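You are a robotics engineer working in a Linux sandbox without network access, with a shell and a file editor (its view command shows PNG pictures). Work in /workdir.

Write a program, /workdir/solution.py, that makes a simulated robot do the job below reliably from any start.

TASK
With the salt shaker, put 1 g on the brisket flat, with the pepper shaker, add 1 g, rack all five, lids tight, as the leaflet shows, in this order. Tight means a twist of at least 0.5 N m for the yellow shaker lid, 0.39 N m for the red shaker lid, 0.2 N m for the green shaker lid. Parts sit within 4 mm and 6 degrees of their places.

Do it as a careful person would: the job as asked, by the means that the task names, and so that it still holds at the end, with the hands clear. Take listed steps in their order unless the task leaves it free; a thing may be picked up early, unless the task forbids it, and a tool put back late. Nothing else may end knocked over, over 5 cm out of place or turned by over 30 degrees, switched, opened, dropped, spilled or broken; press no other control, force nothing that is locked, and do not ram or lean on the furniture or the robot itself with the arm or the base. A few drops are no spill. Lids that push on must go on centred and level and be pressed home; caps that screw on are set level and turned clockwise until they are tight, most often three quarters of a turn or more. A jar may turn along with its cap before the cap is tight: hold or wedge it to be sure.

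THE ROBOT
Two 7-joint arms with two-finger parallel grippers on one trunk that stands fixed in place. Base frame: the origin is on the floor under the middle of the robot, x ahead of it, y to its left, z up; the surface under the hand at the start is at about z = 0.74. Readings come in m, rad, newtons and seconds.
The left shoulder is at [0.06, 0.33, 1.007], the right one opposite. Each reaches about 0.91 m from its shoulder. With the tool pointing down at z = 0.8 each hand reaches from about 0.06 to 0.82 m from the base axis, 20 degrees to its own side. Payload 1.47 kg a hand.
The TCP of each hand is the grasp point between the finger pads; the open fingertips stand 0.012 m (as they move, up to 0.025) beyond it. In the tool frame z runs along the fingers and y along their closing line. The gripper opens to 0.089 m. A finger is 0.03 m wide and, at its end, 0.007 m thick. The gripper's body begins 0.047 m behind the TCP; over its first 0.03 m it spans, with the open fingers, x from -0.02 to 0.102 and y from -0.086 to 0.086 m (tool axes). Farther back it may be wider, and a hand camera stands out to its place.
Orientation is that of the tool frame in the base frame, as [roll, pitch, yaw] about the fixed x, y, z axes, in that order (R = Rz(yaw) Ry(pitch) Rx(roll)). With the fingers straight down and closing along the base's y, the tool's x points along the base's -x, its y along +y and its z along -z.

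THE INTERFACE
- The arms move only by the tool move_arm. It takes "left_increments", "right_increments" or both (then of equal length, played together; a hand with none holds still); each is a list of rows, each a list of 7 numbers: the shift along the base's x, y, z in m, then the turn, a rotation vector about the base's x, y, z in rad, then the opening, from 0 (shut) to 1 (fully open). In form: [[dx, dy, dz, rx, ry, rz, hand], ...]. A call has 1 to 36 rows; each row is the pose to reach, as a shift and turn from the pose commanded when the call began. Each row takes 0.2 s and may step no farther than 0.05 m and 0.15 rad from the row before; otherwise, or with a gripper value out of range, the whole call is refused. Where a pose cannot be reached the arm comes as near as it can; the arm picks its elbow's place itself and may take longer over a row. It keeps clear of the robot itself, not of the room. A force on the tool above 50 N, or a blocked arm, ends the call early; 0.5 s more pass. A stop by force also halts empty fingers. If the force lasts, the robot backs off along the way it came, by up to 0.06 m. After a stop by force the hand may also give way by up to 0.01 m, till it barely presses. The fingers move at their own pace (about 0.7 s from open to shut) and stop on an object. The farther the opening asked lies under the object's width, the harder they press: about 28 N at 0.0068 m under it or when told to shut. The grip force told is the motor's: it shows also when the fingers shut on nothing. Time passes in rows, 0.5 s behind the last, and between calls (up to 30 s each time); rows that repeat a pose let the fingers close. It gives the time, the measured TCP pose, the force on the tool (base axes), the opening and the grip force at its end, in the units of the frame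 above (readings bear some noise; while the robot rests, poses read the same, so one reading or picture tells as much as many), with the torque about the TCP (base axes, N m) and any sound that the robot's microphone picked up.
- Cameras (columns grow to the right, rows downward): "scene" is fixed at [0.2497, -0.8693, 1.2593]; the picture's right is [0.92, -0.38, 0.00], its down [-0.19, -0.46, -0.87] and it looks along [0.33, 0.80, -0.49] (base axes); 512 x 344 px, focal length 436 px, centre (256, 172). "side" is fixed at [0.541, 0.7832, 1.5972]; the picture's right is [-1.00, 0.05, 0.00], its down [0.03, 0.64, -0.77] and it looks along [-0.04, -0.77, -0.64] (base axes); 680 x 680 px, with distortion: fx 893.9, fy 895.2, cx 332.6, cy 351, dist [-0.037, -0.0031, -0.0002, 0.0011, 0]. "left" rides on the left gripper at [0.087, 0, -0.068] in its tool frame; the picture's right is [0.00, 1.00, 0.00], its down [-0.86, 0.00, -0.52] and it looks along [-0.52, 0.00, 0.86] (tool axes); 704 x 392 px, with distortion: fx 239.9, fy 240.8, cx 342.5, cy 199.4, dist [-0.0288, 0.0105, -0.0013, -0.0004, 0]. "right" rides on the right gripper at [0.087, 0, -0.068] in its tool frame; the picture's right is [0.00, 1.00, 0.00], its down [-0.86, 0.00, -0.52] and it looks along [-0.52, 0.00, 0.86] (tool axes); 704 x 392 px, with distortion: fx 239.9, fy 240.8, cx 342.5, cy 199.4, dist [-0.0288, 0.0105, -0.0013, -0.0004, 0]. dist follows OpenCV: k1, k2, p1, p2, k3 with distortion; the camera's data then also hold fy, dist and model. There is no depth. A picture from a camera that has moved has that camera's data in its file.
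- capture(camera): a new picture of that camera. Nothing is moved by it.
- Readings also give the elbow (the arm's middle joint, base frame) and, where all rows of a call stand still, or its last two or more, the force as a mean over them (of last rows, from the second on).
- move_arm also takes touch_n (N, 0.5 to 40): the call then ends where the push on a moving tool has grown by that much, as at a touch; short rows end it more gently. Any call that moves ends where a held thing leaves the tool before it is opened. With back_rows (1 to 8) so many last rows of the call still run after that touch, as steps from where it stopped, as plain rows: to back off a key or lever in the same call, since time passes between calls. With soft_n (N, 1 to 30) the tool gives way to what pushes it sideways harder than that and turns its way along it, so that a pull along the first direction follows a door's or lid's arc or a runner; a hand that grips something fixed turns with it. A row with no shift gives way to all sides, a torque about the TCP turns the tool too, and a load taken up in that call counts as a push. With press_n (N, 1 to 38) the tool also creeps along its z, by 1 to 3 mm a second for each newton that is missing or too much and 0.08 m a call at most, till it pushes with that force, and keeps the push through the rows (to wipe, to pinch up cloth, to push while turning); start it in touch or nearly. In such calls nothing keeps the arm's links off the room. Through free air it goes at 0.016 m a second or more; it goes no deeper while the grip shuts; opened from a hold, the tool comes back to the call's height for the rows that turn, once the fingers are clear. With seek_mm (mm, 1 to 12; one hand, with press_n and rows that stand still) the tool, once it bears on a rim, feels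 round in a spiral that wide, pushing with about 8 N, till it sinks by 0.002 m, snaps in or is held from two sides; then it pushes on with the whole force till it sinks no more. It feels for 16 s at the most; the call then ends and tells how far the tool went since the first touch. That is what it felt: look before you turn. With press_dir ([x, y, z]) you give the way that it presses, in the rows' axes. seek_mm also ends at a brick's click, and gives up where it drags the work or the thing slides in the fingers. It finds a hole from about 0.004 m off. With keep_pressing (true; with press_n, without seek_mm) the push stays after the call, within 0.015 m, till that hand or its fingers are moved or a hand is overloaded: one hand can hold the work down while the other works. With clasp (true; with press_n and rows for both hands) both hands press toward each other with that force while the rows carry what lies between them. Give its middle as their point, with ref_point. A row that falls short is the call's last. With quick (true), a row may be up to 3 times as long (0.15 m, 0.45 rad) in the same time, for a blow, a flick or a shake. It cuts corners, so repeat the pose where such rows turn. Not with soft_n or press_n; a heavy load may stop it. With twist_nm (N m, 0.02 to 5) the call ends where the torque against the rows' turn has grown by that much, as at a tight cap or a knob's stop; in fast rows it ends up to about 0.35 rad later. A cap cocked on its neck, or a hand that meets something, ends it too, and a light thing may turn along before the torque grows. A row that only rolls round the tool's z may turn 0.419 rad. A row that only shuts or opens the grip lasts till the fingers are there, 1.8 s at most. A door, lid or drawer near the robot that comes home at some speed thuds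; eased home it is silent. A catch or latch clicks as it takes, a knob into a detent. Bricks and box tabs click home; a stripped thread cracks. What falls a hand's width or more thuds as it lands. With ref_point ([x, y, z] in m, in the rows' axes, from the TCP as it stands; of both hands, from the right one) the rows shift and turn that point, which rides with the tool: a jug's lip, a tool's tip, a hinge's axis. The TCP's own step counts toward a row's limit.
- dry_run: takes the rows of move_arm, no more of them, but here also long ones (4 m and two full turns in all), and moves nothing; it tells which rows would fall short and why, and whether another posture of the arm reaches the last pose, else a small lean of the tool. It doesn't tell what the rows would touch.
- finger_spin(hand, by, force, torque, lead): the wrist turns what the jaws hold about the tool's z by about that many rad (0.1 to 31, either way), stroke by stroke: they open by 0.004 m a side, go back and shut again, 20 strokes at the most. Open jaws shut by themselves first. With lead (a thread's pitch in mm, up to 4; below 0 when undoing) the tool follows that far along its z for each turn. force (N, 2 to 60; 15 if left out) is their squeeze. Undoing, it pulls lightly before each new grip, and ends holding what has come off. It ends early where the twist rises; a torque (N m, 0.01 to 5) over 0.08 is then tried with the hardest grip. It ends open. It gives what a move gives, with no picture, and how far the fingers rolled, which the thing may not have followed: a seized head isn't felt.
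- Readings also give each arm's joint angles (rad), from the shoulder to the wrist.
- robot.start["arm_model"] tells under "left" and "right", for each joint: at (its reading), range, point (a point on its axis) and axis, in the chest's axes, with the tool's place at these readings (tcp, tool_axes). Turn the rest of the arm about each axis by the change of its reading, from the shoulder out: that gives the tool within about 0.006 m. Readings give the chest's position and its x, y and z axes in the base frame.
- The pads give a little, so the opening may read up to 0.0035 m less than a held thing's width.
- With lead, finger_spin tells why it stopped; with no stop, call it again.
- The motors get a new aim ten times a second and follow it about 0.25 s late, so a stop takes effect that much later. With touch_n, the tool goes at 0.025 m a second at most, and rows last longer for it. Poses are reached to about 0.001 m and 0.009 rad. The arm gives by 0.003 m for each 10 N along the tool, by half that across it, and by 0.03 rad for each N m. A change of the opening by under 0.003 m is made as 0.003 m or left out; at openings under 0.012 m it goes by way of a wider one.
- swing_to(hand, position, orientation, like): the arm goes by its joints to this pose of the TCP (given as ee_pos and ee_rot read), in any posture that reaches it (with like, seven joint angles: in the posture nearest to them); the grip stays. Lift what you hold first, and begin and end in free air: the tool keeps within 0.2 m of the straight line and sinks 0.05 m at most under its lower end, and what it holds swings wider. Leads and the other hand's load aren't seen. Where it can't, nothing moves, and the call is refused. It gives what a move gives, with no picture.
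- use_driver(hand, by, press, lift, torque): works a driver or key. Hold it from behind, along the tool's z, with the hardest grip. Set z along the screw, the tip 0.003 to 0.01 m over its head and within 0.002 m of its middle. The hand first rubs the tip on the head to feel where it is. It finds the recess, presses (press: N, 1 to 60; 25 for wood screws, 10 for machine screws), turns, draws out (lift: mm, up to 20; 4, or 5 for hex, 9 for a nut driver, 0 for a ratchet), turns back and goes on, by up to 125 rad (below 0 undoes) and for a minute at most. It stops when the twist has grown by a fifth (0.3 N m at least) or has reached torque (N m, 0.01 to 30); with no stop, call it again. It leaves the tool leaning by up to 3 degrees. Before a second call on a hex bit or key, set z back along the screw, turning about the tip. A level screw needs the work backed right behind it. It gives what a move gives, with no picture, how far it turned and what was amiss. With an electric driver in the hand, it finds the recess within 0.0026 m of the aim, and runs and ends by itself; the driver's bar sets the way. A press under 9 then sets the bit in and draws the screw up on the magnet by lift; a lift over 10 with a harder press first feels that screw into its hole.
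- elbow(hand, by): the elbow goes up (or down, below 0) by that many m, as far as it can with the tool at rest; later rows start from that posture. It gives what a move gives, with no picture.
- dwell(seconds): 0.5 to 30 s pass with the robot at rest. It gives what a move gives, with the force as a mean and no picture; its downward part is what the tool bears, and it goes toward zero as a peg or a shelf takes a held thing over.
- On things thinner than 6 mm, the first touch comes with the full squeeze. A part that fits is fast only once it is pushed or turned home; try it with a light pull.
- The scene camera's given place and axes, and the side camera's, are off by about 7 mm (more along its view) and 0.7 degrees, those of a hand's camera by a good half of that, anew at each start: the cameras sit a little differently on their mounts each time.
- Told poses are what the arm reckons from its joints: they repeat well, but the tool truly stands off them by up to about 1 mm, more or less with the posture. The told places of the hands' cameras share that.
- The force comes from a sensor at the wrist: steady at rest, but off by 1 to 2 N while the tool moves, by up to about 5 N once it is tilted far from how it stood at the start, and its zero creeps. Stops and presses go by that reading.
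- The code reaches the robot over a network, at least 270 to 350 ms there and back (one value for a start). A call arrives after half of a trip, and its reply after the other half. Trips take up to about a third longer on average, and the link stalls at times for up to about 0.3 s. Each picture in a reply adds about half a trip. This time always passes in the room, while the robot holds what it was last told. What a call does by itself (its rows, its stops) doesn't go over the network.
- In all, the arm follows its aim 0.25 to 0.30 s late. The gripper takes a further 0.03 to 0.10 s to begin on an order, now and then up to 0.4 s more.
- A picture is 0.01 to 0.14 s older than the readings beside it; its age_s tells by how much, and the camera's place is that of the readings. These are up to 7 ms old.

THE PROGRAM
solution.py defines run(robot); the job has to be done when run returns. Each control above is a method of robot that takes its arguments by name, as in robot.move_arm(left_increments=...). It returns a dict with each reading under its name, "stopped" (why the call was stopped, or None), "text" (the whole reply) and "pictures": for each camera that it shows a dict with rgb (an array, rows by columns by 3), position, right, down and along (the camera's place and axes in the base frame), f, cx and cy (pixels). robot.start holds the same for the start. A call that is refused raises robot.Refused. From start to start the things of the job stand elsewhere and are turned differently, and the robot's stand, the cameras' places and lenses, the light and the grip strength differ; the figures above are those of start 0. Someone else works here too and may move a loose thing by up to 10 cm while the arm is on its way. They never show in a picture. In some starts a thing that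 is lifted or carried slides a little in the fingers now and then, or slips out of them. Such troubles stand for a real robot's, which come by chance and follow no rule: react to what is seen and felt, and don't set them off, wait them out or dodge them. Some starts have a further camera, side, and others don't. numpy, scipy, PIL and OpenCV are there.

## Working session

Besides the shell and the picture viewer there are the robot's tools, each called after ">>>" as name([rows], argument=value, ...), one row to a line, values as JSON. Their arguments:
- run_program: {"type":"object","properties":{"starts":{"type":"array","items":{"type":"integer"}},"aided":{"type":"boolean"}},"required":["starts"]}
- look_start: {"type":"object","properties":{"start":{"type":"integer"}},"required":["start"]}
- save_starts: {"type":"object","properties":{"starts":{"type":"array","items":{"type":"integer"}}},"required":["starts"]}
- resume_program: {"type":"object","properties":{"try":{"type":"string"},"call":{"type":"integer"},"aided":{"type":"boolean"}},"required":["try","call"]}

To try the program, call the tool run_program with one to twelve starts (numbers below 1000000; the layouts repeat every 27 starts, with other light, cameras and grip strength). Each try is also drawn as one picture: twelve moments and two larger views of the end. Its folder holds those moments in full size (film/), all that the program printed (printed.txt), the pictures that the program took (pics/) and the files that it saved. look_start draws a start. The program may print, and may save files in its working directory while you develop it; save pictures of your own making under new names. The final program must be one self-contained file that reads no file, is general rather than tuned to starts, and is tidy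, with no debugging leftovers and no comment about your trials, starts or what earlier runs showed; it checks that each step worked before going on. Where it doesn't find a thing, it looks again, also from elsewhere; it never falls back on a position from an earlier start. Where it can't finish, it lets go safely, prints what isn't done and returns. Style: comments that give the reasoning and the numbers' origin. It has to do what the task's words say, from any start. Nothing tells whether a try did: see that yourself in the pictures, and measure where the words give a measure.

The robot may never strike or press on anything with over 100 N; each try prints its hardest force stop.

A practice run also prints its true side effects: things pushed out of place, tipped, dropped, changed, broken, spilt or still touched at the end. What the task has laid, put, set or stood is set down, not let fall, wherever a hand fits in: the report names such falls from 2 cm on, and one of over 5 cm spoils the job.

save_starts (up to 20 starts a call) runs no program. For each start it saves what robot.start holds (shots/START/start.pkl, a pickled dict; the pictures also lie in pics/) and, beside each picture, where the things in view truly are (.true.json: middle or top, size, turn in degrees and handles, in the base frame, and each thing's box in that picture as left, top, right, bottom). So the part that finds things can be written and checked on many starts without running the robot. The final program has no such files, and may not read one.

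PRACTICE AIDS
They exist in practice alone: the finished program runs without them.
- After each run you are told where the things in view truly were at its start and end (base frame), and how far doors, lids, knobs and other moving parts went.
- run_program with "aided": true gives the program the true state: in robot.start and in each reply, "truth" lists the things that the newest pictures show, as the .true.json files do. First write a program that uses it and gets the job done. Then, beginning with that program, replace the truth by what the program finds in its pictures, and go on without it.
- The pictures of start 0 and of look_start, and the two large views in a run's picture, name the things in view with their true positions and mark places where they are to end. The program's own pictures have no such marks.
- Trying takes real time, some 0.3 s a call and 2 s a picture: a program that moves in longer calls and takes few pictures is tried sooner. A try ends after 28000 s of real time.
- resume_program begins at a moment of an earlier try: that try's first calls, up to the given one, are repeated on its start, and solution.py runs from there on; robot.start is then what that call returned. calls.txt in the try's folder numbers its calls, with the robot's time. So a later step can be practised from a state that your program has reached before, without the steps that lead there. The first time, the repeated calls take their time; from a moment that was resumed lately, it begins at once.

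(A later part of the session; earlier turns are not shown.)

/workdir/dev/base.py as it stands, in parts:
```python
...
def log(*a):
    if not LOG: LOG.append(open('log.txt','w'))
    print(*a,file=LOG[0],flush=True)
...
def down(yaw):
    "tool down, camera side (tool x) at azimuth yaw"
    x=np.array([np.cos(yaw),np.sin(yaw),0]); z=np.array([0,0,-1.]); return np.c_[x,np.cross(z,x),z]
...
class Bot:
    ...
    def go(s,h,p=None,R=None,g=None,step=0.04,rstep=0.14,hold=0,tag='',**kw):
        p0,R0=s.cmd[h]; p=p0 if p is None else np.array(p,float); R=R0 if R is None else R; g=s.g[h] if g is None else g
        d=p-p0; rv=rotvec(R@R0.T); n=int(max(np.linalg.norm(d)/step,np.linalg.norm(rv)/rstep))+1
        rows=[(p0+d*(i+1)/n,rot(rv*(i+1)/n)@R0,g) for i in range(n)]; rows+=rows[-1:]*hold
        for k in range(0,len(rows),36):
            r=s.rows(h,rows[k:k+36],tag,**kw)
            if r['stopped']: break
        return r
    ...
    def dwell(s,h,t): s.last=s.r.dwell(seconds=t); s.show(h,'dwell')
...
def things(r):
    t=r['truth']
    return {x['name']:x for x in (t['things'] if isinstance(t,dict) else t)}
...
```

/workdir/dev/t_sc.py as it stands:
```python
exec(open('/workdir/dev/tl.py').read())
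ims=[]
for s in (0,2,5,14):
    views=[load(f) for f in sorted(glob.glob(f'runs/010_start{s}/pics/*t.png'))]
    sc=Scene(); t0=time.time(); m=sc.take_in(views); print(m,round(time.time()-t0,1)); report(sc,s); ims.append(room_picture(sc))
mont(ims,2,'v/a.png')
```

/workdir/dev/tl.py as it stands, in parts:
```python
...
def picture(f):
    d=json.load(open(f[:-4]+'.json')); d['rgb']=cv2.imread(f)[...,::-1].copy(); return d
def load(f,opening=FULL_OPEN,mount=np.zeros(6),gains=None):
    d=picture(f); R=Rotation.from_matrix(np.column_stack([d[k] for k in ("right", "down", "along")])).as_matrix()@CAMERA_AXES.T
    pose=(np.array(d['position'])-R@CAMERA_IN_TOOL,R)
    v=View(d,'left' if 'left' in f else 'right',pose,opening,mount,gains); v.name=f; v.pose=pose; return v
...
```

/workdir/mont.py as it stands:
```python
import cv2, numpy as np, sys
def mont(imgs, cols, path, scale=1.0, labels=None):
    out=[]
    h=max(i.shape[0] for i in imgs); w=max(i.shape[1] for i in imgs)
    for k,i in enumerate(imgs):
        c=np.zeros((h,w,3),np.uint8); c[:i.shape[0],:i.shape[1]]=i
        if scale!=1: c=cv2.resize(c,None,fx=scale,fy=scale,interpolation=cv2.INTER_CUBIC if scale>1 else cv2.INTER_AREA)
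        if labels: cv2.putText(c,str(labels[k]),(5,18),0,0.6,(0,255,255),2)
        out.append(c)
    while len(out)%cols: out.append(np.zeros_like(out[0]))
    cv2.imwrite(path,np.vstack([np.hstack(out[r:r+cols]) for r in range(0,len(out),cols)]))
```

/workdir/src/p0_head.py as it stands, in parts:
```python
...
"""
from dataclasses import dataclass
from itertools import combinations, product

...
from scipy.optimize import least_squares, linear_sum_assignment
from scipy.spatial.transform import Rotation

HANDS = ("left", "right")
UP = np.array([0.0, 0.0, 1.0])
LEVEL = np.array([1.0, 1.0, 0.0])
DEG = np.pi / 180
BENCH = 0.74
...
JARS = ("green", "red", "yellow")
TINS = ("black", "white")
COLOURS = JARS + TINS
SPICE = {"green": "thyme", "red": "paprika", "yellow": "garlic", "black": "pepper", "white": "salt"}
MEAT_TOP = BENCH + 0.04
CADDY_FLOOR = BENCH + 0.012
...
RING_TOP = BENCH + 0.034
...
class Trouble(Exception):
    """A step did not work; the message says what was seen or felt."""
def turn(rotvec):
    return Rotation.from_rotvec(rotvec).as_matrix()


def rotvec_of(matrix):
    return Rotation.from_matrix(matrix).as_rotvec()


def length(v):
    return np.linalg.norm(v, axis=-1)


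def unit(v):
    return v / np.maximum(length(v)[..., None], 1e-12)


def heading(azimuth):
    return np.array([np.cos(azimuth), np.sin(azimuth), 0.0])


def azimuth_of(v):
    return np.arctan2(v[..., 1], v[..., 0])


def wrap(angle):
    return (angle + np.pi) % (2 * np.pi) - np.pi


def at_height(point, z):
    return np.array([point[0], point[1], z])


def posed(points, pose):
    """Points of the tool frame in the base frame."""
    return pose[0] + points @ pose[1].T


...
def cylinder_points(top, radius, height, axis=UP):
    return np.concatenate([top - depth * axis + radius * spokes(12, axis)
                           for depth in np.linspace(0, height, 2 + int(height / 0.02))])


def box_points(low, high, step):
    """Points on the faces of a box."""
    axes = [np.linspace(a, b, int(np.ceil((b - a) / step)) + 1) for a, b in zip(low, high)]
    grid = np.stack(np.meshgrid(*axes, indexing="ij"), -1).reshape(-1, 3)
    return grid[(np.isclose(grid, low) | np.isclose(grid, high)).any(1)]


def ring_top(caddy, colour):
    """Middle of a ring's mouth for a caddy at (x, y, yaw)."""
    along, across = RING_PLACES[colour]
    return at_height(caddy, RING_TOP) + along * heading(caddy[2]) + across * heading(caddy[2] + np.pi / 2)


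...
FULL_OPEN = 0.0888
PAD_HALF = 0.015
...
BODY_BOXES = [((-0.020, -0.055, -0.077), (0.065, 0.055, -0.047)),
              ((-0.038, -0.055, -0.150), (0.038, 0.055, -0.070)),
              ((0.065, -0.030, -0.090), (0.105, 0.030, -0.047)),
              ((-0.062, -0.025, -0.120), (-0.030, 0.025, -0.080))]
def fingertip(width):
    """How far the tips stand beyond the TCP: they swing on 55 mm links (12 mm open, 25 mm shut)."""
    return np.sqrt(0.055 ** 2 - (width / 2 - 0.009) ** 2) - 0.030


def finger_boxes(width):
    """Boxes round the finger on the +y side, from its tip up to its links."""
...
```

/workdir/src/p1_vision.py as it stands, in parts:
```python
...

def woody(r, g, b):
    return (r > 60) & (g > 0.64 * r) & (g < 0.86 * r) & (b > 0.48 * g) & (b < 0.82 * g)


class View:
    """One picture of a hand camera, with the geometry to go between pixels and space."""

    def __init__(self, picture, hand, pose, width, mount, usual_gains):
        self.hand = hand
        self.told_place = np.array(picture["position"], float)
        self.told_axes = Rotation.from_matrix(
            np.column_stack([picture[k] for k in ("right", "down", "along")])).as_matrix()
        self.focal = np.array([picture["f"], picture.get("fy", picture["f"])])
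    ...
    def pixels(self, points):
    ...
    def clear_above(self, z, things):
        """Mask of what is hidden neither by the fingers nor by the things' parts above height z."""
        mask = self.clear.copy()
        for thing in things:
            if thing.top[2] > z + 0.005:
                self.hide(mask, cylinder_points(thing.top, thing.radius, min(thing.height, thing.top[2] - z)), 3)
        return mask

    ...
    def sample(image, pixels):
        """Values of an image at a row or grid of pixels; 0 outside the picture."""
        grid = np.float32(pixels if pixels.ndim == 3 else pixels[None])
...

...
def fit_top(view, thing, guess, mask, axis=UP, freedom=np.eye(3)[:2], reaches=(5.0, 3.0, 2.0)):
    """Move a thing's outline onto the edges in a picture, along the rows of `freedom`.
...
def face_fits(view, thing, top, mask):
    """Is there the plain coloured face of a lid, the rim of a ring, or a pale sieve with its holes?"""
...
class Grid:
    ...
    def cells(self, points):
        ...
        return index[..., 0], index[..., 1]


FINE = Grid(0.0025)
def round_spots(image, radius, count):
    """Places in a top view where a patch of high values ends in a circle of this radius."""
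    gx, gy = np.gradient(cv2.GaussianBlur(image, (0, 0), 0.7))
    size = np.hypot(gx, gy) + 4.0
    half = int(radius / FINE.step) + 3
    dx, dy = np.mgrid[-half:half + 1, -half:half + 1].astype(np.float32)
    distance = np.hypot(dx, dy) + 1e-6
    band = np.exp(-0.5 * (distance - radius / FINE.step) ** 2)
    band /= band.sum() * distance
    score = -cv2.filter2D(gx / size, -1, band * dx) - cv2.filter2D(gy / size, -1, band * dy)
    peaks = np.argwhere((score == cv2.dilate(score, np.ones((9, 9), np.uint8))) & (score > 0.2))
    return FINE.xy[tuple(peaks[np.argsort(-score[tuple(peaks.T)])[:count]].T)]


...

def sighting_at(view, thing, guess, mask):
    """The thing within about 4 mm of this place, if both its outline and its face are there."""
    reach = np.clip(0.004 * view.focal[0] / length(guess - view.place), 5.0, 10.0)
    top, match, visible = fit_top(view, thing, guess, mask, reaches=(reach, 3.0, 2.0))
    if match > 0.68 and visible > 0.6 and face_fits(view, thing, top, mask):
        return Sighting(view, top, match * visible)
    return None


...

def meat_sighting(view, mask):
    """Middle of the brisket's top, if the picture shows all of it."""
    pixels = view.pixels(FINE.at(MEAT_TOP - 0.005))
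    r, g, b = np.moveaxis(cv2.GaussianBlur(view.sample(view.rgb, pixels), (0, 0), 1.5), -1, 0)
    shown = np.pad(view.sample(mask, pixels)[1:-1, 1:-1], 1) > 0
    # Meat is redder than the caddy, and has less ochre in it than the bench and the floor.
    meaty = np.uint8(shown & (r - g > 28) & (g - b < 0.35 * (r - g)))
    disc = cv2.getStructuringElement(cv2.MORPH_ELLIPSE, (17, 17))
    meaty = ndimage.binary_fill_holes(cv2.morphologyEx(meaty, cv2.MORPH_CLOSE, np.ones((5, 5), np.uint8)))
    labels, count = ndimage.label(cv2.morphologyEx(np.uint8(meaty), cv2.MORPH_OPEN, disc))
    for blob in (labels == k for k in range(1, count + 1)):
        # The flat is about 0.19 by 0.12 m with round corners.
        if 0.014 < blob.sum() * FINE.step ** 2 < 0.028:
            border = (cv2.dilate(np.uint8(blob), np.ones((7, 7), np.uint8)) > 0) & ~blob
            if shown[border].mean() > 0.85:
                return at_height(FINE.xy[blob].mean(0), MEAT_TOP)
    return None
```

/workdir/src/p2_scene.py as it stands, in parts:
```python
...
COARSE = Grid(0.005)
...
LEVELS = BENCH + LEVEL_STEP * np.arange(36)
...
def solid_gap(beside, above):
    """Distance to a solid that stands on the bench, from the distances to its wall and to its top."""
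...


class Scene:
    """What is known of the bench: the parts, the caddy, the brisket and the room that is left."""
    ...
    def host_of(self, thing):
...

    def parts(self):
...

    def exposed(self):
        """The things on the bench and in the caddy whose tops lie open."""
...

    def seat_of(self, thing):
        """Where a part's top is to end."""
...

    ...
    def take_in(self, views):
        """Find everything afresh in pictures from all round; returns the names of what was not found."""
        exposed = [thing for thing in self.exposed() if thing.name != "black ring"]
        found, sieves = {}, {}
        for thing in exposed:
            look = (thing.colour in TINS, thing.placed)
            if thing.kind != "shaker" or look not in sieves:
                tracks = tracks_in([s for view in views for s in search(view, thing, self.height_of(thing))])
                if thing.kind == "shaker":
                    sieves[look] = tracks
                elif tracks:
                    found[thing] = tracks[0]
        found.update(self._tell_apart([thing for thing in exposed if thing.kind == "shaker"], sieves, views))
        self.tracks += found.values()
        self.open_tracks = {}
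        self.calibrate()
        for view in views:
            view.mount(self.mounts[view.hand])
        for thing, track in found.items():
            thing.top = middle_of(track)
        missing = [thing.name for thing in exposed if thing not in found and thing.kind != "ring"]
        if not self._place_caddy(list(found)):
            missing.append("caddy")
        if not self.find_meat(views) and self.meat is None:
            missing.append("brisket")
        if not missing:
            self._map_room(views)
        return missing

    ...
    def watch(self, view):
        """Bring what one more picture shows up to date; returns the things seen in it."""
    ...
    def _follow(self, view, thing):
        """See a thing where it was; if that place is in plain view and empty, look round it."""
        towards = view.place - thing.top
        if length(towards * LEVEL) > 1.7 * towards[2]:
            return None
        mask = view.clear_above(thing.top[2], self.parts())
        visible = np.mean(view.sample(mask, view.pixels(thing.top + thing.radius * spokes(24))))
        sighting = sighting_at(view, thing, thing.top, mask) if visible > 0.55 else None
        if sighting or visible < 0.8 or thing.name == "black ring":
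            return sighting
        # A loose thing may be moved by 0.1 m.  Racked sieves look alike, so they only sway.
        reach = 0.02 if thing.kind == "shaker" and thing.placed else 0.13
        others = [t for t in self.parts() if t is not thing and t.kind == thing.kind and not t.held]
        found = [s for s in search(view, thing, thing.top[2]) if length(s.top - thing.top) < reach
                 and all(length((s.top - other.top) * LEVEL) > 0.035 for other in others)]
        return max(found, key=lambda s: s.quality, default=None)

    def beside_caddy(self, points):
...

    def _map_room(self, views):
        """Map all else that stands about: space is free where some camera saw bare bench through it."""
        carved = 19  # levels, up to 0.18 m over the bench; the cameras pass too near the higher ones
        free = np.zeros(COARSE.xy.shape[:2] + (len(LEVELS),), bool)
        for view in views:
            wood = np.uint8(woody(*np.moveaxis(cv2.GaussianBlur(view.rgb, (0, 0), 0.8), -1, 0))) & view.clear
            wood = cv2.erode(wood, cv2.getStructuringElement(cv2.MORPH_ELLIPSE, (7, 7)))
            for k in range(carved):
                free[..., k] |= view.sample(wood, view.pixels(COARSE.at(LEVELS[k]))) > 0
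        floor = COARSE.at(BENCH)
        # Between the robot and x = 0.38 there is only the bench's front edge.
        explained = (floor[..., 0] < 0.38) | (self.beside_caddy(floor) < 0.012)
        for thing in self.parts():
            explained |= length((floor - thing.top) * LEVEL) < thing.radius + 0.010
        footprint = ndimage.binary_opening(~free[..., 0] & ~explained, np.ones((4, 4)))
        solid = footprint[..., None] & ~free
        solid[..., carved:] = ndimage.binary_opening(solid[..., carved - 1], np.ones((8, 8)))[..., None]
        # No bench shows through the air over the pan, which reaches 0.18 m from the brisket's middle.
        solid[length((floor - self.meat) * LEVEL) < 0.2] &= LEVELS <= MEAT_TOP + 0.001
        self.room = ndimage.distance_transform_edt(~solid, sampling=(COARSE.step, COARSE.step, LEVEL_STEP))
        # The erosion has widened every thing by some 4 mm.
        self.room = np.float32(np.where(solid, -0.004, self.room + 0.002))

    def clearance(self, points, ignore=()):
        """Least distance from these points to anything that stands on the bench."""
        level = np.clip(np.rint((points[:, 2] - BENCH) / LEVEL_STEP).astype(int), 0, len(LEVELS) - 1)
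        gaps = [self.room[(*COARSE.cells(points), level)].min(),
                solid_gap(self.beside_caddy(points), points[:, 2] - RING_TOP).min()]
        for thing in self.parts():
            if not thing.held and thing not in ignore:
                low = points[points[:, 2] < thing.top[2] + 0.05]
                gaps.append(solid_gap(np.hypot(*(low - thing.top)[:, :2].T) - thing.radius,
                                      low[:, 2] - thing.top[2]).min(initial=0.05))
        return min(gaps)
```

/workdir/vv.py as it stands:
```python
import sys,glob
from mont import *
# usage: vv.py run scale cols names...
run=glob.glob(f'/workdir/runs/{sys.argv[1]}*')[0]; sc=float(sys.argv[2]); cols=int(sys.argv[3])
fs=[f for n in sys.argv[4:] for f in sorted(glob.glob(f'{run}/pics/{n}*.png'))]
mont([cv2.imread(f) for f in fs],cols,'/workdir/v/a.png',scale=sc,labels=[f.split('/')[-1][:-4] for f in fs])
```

View /workdir/v/a.png

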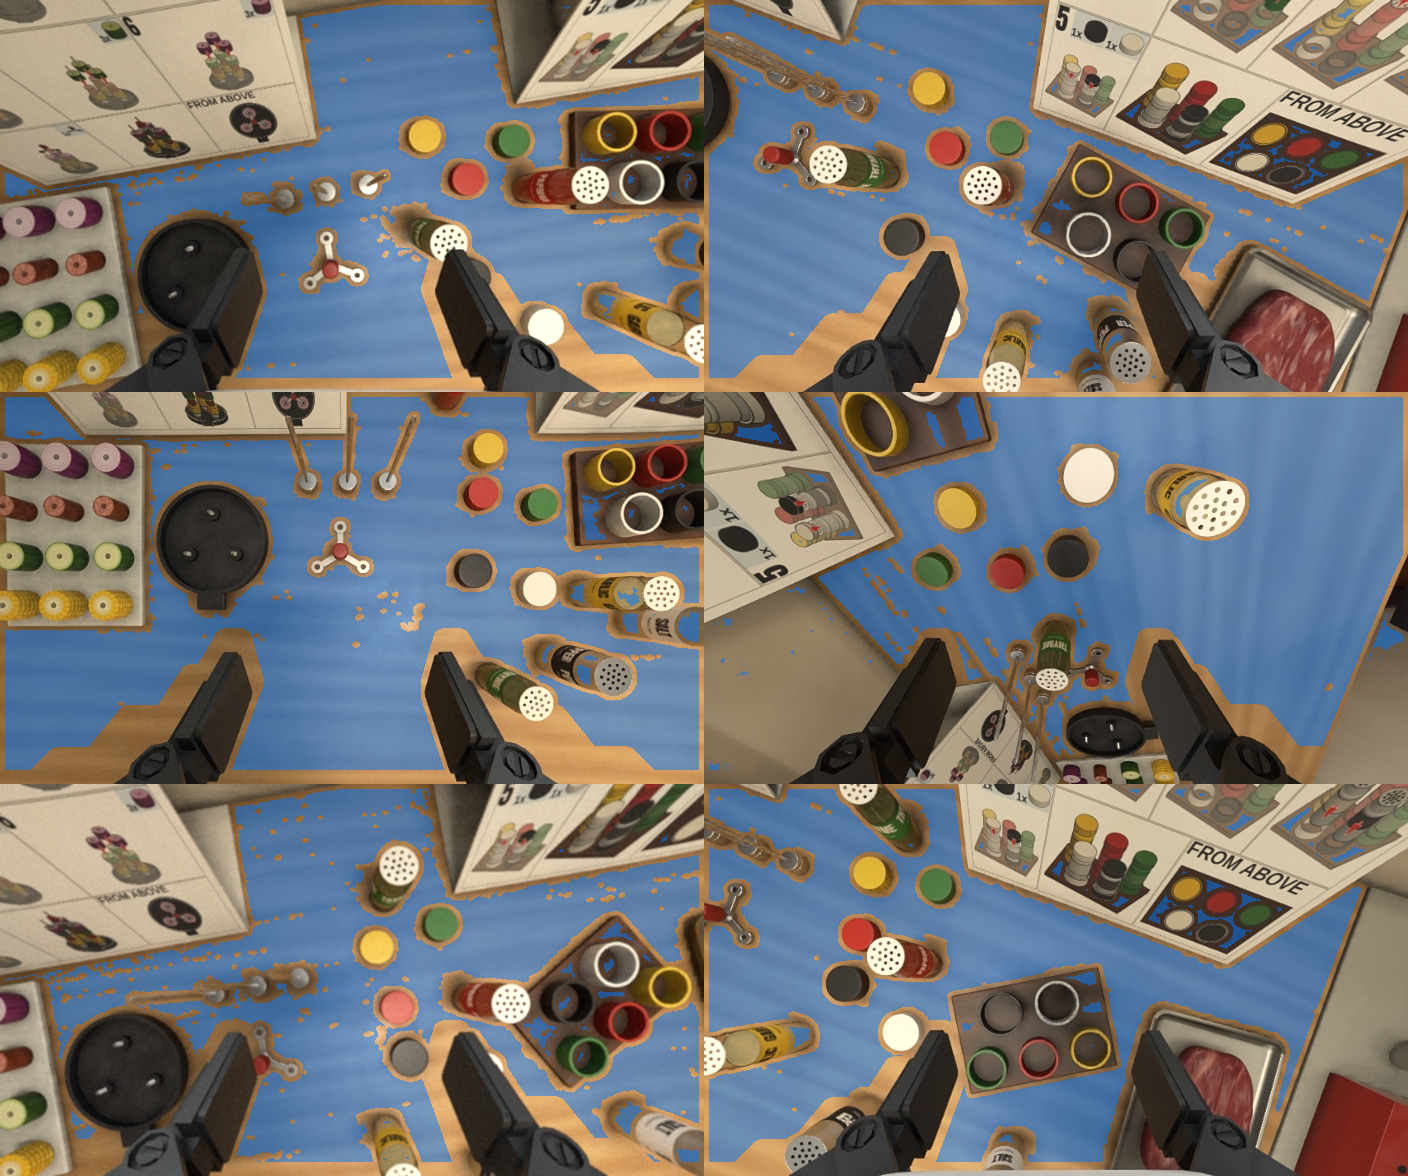

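```bash
cd /workdir; python3 - <<'EOF'
s=open('src/p1_vision.py').read()
a=s.index('def woody'); b=s.index('class View')
s=s[:a]+s[b:]
s=s.replace('''def meat_sighting''','''def bare_bench(view):
    """Mask of the pixels that surely show the bench: smooth, wood-coloured, and part of a large patch."""
    rgb = cv2.GaussianBlur(view.rgb, (0, 0), 0.8)
    r, g, b = np.moveaxis(rgb, -1, 0)
    wood = (r > 60) & (g > 0.64 * r) & (g < 0.86 * r) & (b > 0.48 * g) & (b < 0.82 * g) & (view.clear > 0)
    if not wood.any():
        return np.uint8(wood)
    # Polished steel mirrors the wood's colour, but has sharper edges than its grain.
    rough = cv2.morphologyEx(np.log(rgb + 20), cv2.MORPH_GRADIENT, np.ones((3, 3), np.uint8)).max(-1)
    wood = np.uint8(wood & (rough < max(0.085, 2.5 * np.median(rough[wood]))))
    labels, _ = ndimage.label(cv2.erode(wood, cv2.getStructuringElement(cv2.MORPH_ELLIPSE, (5, 5))))
    return np.uint8((labels > 0) & (np.bincount(labels.ravel())[labels] > 2500))


def meat_sighting''')
open('src/p1_vision.py','w').write(s)
s=open('src/p2_scene.py').read()
s=s.replace('''            wood = np.uint8(woody(*np.moveaxis(cv2.GaussianBlur(view.rgb, (0, 0), 0.8), -1, 0))) & view.clear
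            wood = cv2.erode(wood, cv2.getStructuringElement(cv2.MORPH_ELLIPSE, (7, 7)))
''','''            wood = bare_bench(view)
''').replace("np.ones((4, 4)))","np.ones((3, 3)))")
open('src/p2_scene.py','w').write(s)
EOF
python3 dev/t_sc.py
```

```text
[] 27.4
0 mean err [0.8 1.4] worst 2.6 meat [-7.  7.] yaw 0.3 n [8, 8, 10, 8, 7, 4, 8, 9, 6, 7, 10, 7, 6, 4]
[] 29.9
2 mean err [-0.4 -0. ] worst 1.2 meat [3. 0.] yaw 0.4 n [11, 10, 9, 9, 9, 7, 9, 8, 4, 6, 6, 11, 6, 8]
[] 26.9
5 mean err [ 0.3 -0.3] worst 1.4 meat [ 2. -1.] yaw 0.3 n [9, 8, 10, 10, 10, 4, 9, 11, 4, 6, 9, 9, 9, 10]
[] 25.9
14 mean err [1.3 1. ] worst 2.9 meat [5. 1.] yaw 0.4 n [10, 9, 7, 8, 10, 7, 11, 10, 7, 4, 7, 6, 6, 6]
```

View /workdir/v/a.png

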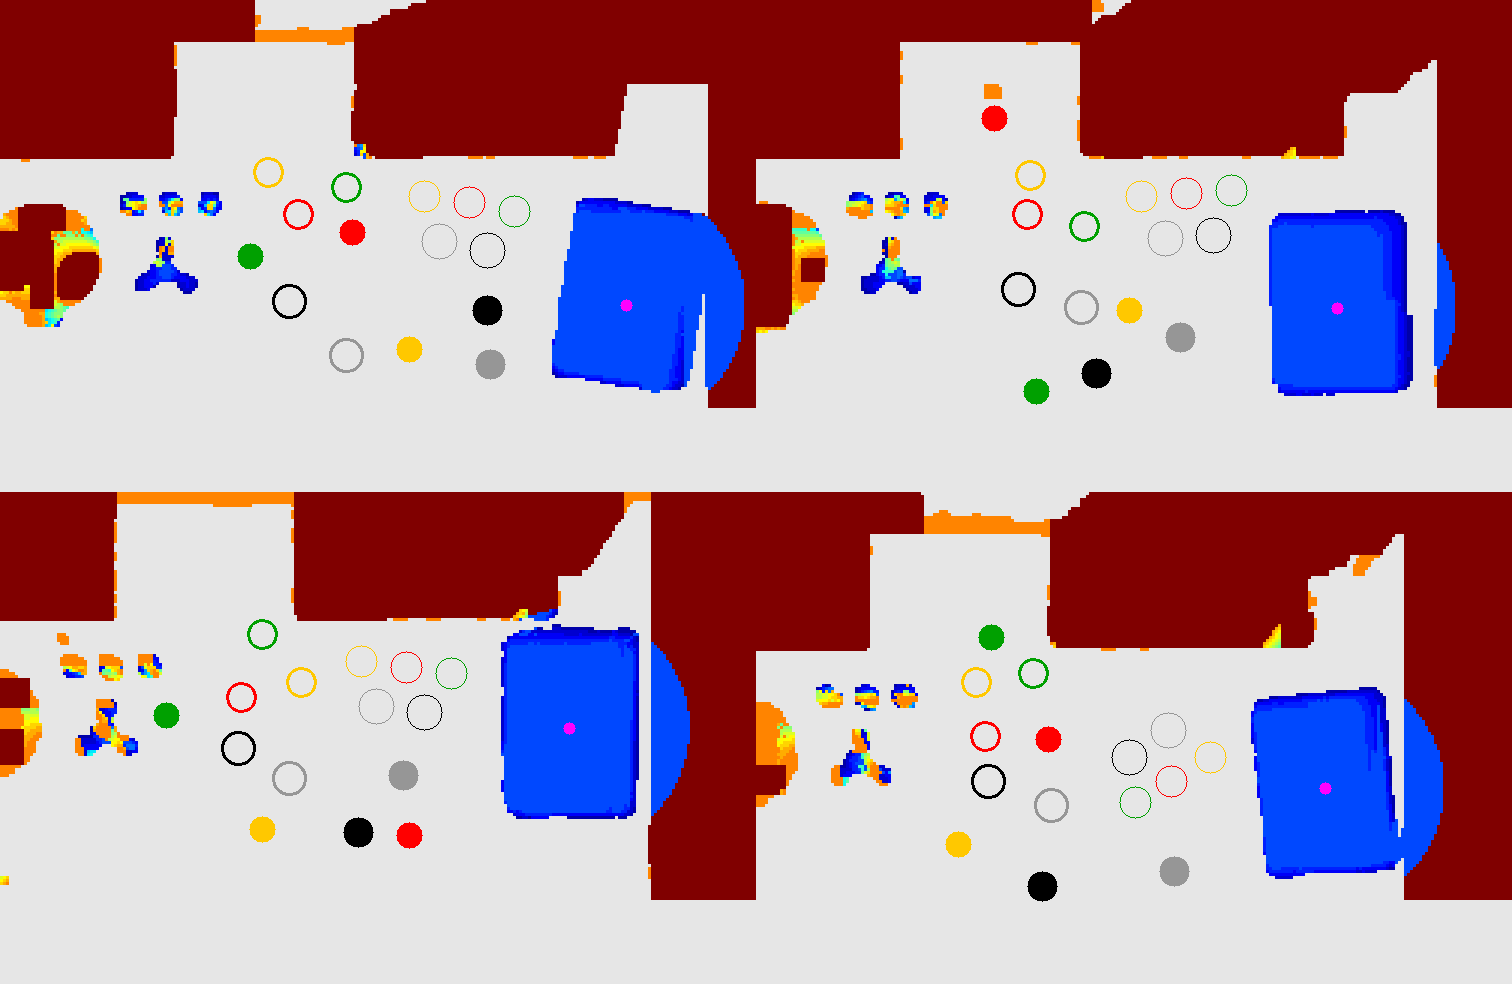

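```bash
cd /workdir; python3 - <<'EOF'
s=open('src/p2_scene.py').read()
s=s.replace('''        free = np.zeros(COARSE.xy.shape[:2] + (len(LEVELS),), bool)
        for view in views:
            wood = bare_bench(view)
''','''        floor = COARSE.at(BENCH)
        free = np.zeros(floor.shape[:2] + (len(LEVELS),), bool)
        shown = np.zeros(floor.shape[:2], bool)
        for view in views:
            wood = bare_bench(view)
            shown |= view.sample(cv2.erode(view.clear_above(BENCH, self.parts()), None, iterations=4),
                                 view.pixels(floor)) > 0
''').replace('''        floor = COARSE.at(BENCH)
        # Between''','''        # Between''').replace("binary_opening(~free[..., 0] & ~explained,","binary_opening(shown & ~free[..., 0] & ~explained,")
open('src/p2_scene.py','w').write(s)
EOF
cat > dev/t_p.py <<'EOF'
exec(open('/workdir/dev/tl.py').read())
import cProfile,pstats
views=[load(f) for f in sorted(glob.glob(f'runs/010_start2/pics/*t.png'))]
sc=Scene(); cProfile.run('sc.take_in(views)','/tmp/prof'); pstats.Stats('/tmp/prof').sort_stats('cumtime').print_stats(22)
EOF
python3 dev/t_p.py | cut -c1-150 | tail -28; python3 vv.py 015_start68 0.66 3 '0[0-9][1-9]_left' '030_left'
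```

```text
   Ordered by: cumulative time
   List reduced from 433 to 22 due to restriction <22>

   ncalls  tottime  percall  cumtime  percall filename:lineno(function)
        1    0.000    0.000   30.037   30.037 {built-in method builtins.exec}
        1    0.000    0.000   30.037   30.037 <string>:1(<module>)
        1    0.002    0.002   30.037   30.037 src/p2_scene.py:103(take_in)
      132    0.080    0.001   25.639    0.194 src/p1_vision.py:275(search)
      132    0.464    0.004   17.321    0.131 src/p1_vision.py:232(round_spots)
      264   16.330    0.062   16.330    0.062 {filter2D}
      444    0.011    0.000    4.867    0.011 src/p1_vision.py:266(sighting_at)
    13475    4.030    0.000    4.691    0.000 src/p1_vision.py:59(pixels)
      444    0.345    0.001    4.568    0.010 src/p1_vision.py:150(fit_top)
        1    0.111    0.111    3.167    3.167 src/p2_scene.py:220(_map_room)
      132    0.071    0.001    2.293    0.017 src/p1_vision.py:92(top_view)
     1249    0.421    0.000    1.914    0.002 src/p1_vision.py:103(edges)
      663    0.059    0.000    1.333    0.002 src/p1_vision.py:185(face_fits)
     1249    0.170    0.000    1.107    0.001 src/p1_vision.py:124(outline_of)
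     3455    0.163    0.000    1.106    0.000 src/p0_head.py:98(spokes)
        1    0.016    0.016    0.824    0.824 src/p2_scene.py:168(find_meat)
     5574    0.126    0.000    0.812    0.000 src/p1_vision.py:85(sample)
       12    0.028    0.002    0.704    0.059 src/p1_vision.py:311(meat_sighting)
     5574    0.686    0.000    0.686    0.000 {remap}
```

View /workdir/v/a.png

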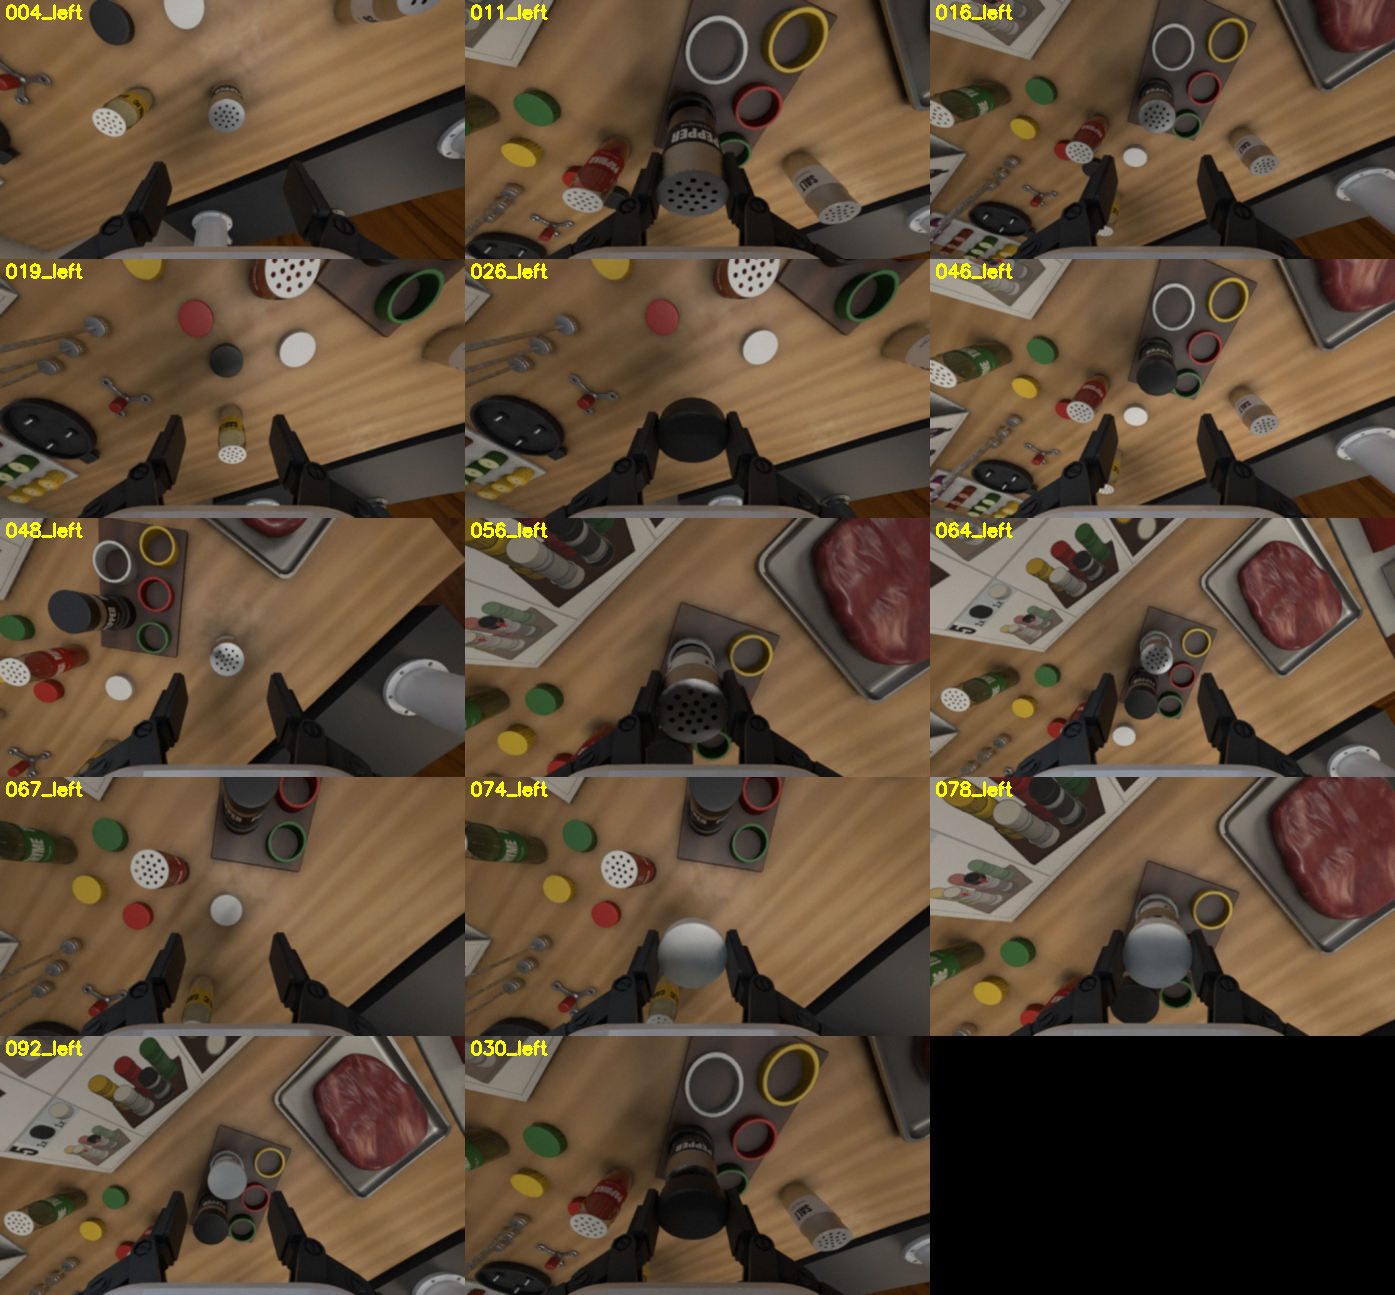

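```bash
cd /workdir; python3 - <<'EOF'
s=open('src/p0_head.py').read()
s=s.replace("from dataclasses import dataclass\n","from dataclasses import dataclass, replace\nfrom functools import lru_cache\n")
s=s.replace("from scipy.spatial.transform","from scipy.signal import fftconvolve\nfrom scipy.spatial.transform")
s=s.rstrip('\n')+'''


@lru_cache(maxsize=None)
def hand_points(width):
    """Points all over the hand and the wrist, in the tool frame."""
    fingers = [box_points(low, high, 0.012) * (1, side, 1)
               for (low, high), side in product(finger_boxes(width), (1, -1))]
    body = [box_points(low, high, 0.018) for low, high in BODY_BOXES]
    return np.concatenate(fingers + body + [cylinder_points(-0.15 * UP, 0.05, 0.15)])


def tool_axes(azimuth, lean):
    """The tool pointing down and leaned towards an azimuth, with its camera on that side."""
    c, s, lc, ls = np.cos(azimuth), np.sin(azimuth), np.cos(lean), np.sin(lean)
    return np.array([[lc * c, s, ls * c], [lc * s, -c, ls * s], [ls, 0.0, -lc]])


def up_in_tool(lean):
    return np.array([np.sin(lean), 0.0, -np.cos(lean)])


def shifted(pose, shift):
    return pose[0] + shift, pose[1]


def spun(pose, point, rotvec):
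    """A pose turned about a point."""
    return point + turn(rotvec) @ (pose[0] - point), turn(rotvec) @ pose[1]


def between(start, end, step, twist):
    """Poses on the straight way from `start` (left out) to `end`, at most a step and a twist apart."""
    shift, rotvec = end[0] - start[0], rotvec_of(end[1] @ start[1].T)
    shares = np.linspace(0, 1, int(max(length(shift) / step, length(rotvec) / twist)) + 2)[1:, None]
    return list(zip(start[0] + shares * shift, turn(shares * rotvec) @ start[1]))


def along(path, step, twist):
    return [pose for start, end in zip(path, path[1:]) for pose in between(start, end, step, twist)]


'''
open('src/p0_head.py','w').write(s)
s=open('src/p1_vision.py').read()
a=s.index('    gx, gy = np.gradient'); b=s.index('    peaks = np.argwhere')
s=s[:a]+'''    gx, gy = np.gradient(cv2.GaussianBlur(image, (0, 0), 0.7))
    slope = (gx + 1j * gy) / (np.hypot(gx, gy) + 4.0)  # its direction counts, its steepness hardly
    half = int(radius / FINE.step) + 3
    dx, dy = np.mgrid[-half:half + 1, -half:half + 1]
    band = np.exp(-0.5 * (np.hypot(dx, dy) - radius / FINE.step) ** 2)
    circle = band / band.sum() * np.exp(-1j * np.arctan2(dy, dx))
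    score = fftconvolve(np.complex64(slope), np.complex64(circle), "same").real.copy()
'''+s[b:]
s=s.replace('''def sighting_at(view, thing, guess, mask):
    """The thing within about 4 mm of this place, if both its outline and its face are there."""''','''def sighting_at(view, thing, guess, mask, expected=False):
    """The thing within about 4 mm of this place, if both its outline and its face are there.

    Where it is expected, a clean outline will do: the hand's shadow changes the face's colour.
    """''').replace("if match > 0.68 and visible > 0.6 and face_fits(view, thing, top, mask):","if match > 0.68 and visible > 0.55 and (expected and match > 0.8 or face_fits(view, thing, top, mask)):")
open('src/p1_vision.py','w').write(s)
s=open('src/p2_scene.py').read()
s=s.replace("sighting_at(view, thing, thing.top, mask) if visible","sighting_at(view, thing, thing.top, mask, expected=True) if visible")
s=s.replace('''        for thing in self.parts():
            if not thing.held and thing not in ignore:
                low = points[points[:, 2] < thing.top[2] + 0.05]
                gaps.append(solid_gap(np.hypot(*(low - thing.top)[:, :2].T) - thing.radius,
                                      low[:, 2] - thing.top[2]).min(initial=0.05))
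        return min(gaps)
''','''        for thing in self.parts():
            if not thing.held and thing not in ignore and np.all(np.abs(thing.top - middle)[:2] < spread[:2] + 0.1):
                x, y, z = (low - thing.top).T
                gaps.append(solid_gap(np.hypot(x, y) - thing.radius, z).min())
        return min(gaps)
''').replace('''        gaps = [self.room[(*COARSE.cells(points), level)].min(),
                solid_gap(self.beside_caddy(points), points[:, 2] - RING_TOP).min()]
''','''        low = points[points[:, 2] <= max(BENCH + 0.15, points[:, 2].min())]  # no part is taller than 0.12 m
        middle, spread = (low.max(0) + low.min(0)) / 2, np.ptp(low, axis=0) / 2
        gaps = [self.room[(*COARSE.cells(points), level)].min(),
                solid_gap(self.beside_caddy(low), low[:, 2] - RING_TOP).min()]
''')
open('src/p2_scene.py','w').write(s)
EOF
cat > src/p3_arm.py <<'EOF'
# ---------------------------------------------------------------- the arms

ROW_STEP, ROW_TWIST = 0.04, 0.14  # a little under the limits of a row


class Chain:
    """An arm's joints, to tell beforehand which poses it reaches with room to spare."""

    def __init__(self, model, chest):
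        self.rest = np.array(model["at"])
        self.points, self.axes = np.array(model["point"]) + chest, unit(np.array(model["axis"]))
        self.tcp = np.array(model["tcp"]) + chest
        self.tool = Rotation.from_matrix(np.array(model["tool_axes"]).T).as_matrix()
        self.low, self.high = np.array(model["range"]).T + [[0.2], [-0.2]]
        # The elbow is straight at 0.4 rad; near there the arm may flip over and jam.
        self.low[3] = 0.78

    def forward(self, joints):
        """TCPs, tool axes and Jacobians for rows of joint angles; a radian weighs as much as 0.3 m."""
        spin, shift = np.tile(np.eye(3), (len(joints), 1, 1)), np.zeros((len(joints), 3))
        points, axes = [], []
        for point, axis, angles in zip(self.points, self.axes, (joints - self.rest).T):
            points.append(spin @ point + shift)
            axes.append(spin @ axis)
            spin = spin @ turn(angles[:, None] * axis)
            shift = points[-1] - spin @ point
        tcp = spin @ self.tcp + shift
        jacobian = np.concatenate([np.cross(axes, tcp - np.array(points)), 0.3 * np.array(axes)], -1)
        return tcp, spin @ self.tool, jacobian.transpose(1, 2, 0)

    def solve(self, poses):
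        """Joint angles for each pose, elbow up, and whether they reach it."""
        positions, frames = (np.array(part) for part in zip(*poses))
        outward = unit((positions - 0.25 * frames[:, :, 2] - self.points[0]) * LEVEL)
        joints = np.tile([0.0, 0.2, 0.0, 1.6, 0.0, 1.2, 0.0], (len(poses), 1))
        joints[:, 0] = azimuth_of(outward) * np.sign(self.axes[0, 2])
        joints[:, 5] -= 1.4 * np.arcsin(np.clip(np.sum(frames[:, :, 2] * outward, 1), -1, 1))
        _, now, jacobian = self.forward(joints)
        joints[:, 6] = np.arctan2(np.sum(np.cross(now[:, :, 0], frames[:, :, 0]) * jacobian[:, 3:, 6] / 0.3, 1),
                                  np.sum(now[:, :, 0] * frames[:, :, 0], 1))
        for count in range(30):
            tcp, now, jacobian = self.forward(joints)
            error = np.c_[positions - tcp, 0.15 * np.cross(now, frames, axis=1).sum(-1)]
            # The spare joint's worth goes to keeping the elbow over the line from shoulder to wrist.
            tidy = -0.3 * (count < 20) * joints * (np.arange(7) == 2)
            wanted = error / np.maximum(length(error) / 0.12, 1)[:, None] - np.einsum("nij,nj->ni", jacobian, tidy)
            pull = np.linalg.solve(jacobian @ jacobian.transpose(0, 2, 1) + 3e-4 * np.eye(6), wanted[..., None])
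            joints = np.clip(joints + tidy + np.einsum("nij,ni->nj", jacobian, pull[..., 0]), self.low, self.high)
        return joints, length(error) < 0.0015


class Arm:
    """One arm: its moves, its readings and what it holds."""

    def __init__(self, robot, hand):
        self.robot, self.hand, self.reply = robot, hand, robot.start
        self.chain = Chain(robot.start["arm_model"][hand], np.array(robot.start["chest position"]))
        self.shoulder = self.chain.points[0]
        side = np.sign(self.shoulder[1])
        self.rest_pose = self.shoulder * LEVEL + (0.30, 0.22 * side, 1.06), tool_axes(0.5 * side, 0.0)
        self.resting = False
        self.aim, self.opening = self.pose, FULL_OPEN
        self.load = self.grasp = self.lean = None  # the thing held, its top in the tool frame, the tool's lean to it
        self.way_out = []
        self.gains = self.zero = None

    def reading(self, name):
        return np.array(self.reply[f"{self.hand}_{name}"], float)

    @property
    def pose(self):
        return self.reading("ee_pos"), Rotation.from_euler("xyz", self.reading("ee_rot")).as_matrix()

    @property
    def width(self):
        return float(self.reading("gripper_width"))

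    def view(self, mount, reply=None):
        self.reply = reply or self.robot.capture(camera=self.hand)
        self._check_load()
        view = View(self.reply["pictures"][self.hand], self.hand, self.pose, self.width, mount, self.gains)
        self.gains = view.gains if self.gains is None else 0.8 * self.gains + 0.2 * view.gains
        return view

    def _increments(self, rows):
        return {f"{self.hand}_increments": [
            [float(v) for v in (*(position - self.aim[0]), *rotvec_of(axes @ self.aim[1].T), opening / FULL_OPEN)]
            for (position, axes), opening in rows]}

    def _check_load(self):
        if self.load:
            self.load.top = posed(self.grasp, self.pose)
            if self.width < 2 * self.load.radius - 0.010:
                raise Trouble(f"the {self.forget_load().name} slipped out of the fingers")

    def forget_load(self):
        thing, self.load = self.load, None
        thing.held = False
        if not thing.placed:
            thing.top = at_height(thing.top, BENCH + thing.height)
        return thing

    def play(self, rows, **options):
        """Run rows of (pose, opening).  Tells whether a touch ended them; any other stop is Trouble."""
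        while rows:
            # A call takes 36 rows, and its turns have to stay under half a turn.
            turns = np.array([length(rotvec_of(pose[1] @ self.aim[1].T)) for pose, _ in rows[:36]])
            count = np.argmax(np.append(turns, np.pi) > 2.9)
            batch, rows = rows[:count], rows[count:]
            self.reply = self.robot.move_arm(**self._increments(batch), **options)
            self.aim, self.opening = batch[-1]
            short = "out of reach" in self.reply["text"]
            if short or self.reply["stopped"]:
                self.aim = self.pose
            self._check_load()
            if short or self.reply["stopped"] and "touch_n" not in options:
                raise Trouble(f"the {self.hand} arm stopped: {self.reply['stopped'] or 'out of reach'}")
            if self.reply["stopped"]:
                return True
        return False

    def move(self, path, opening=None, step=ROW_STEP, twist=ROW_TWIST, pressing=False, **options):
        """Go through poses in straight lines, resting a row at each so that no corner is cut.

        In free air the way is reckoned from the measured pose, which makes up for the servos'
        offset.  While pressing it is reckoned from the last aim, which keeps the push.
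        """
        if not pressing:
            self.aim = self.pose
        poses = [pose for start, end in zip([self.aim] + path, path)
                 for pose in between(start, end, step, twist) + [end]]
        return self.play([(pose, self.opening if opening is None else opening) for pose in poses], **options)

    def can_follow(self, path):
        """Ask the robot whether it would get along these poses from the posture it is in."""
        self.aim = self.pose
        rows = [(pose, self.opening) for pose in along([self.aim] + path, 0.2, 0.7)]
        return "would fall short" not in self.robot.dry_run(**self._increments(rows))["text"]

    def grip(self, opening):
        self.play([(self.aim, opening)])

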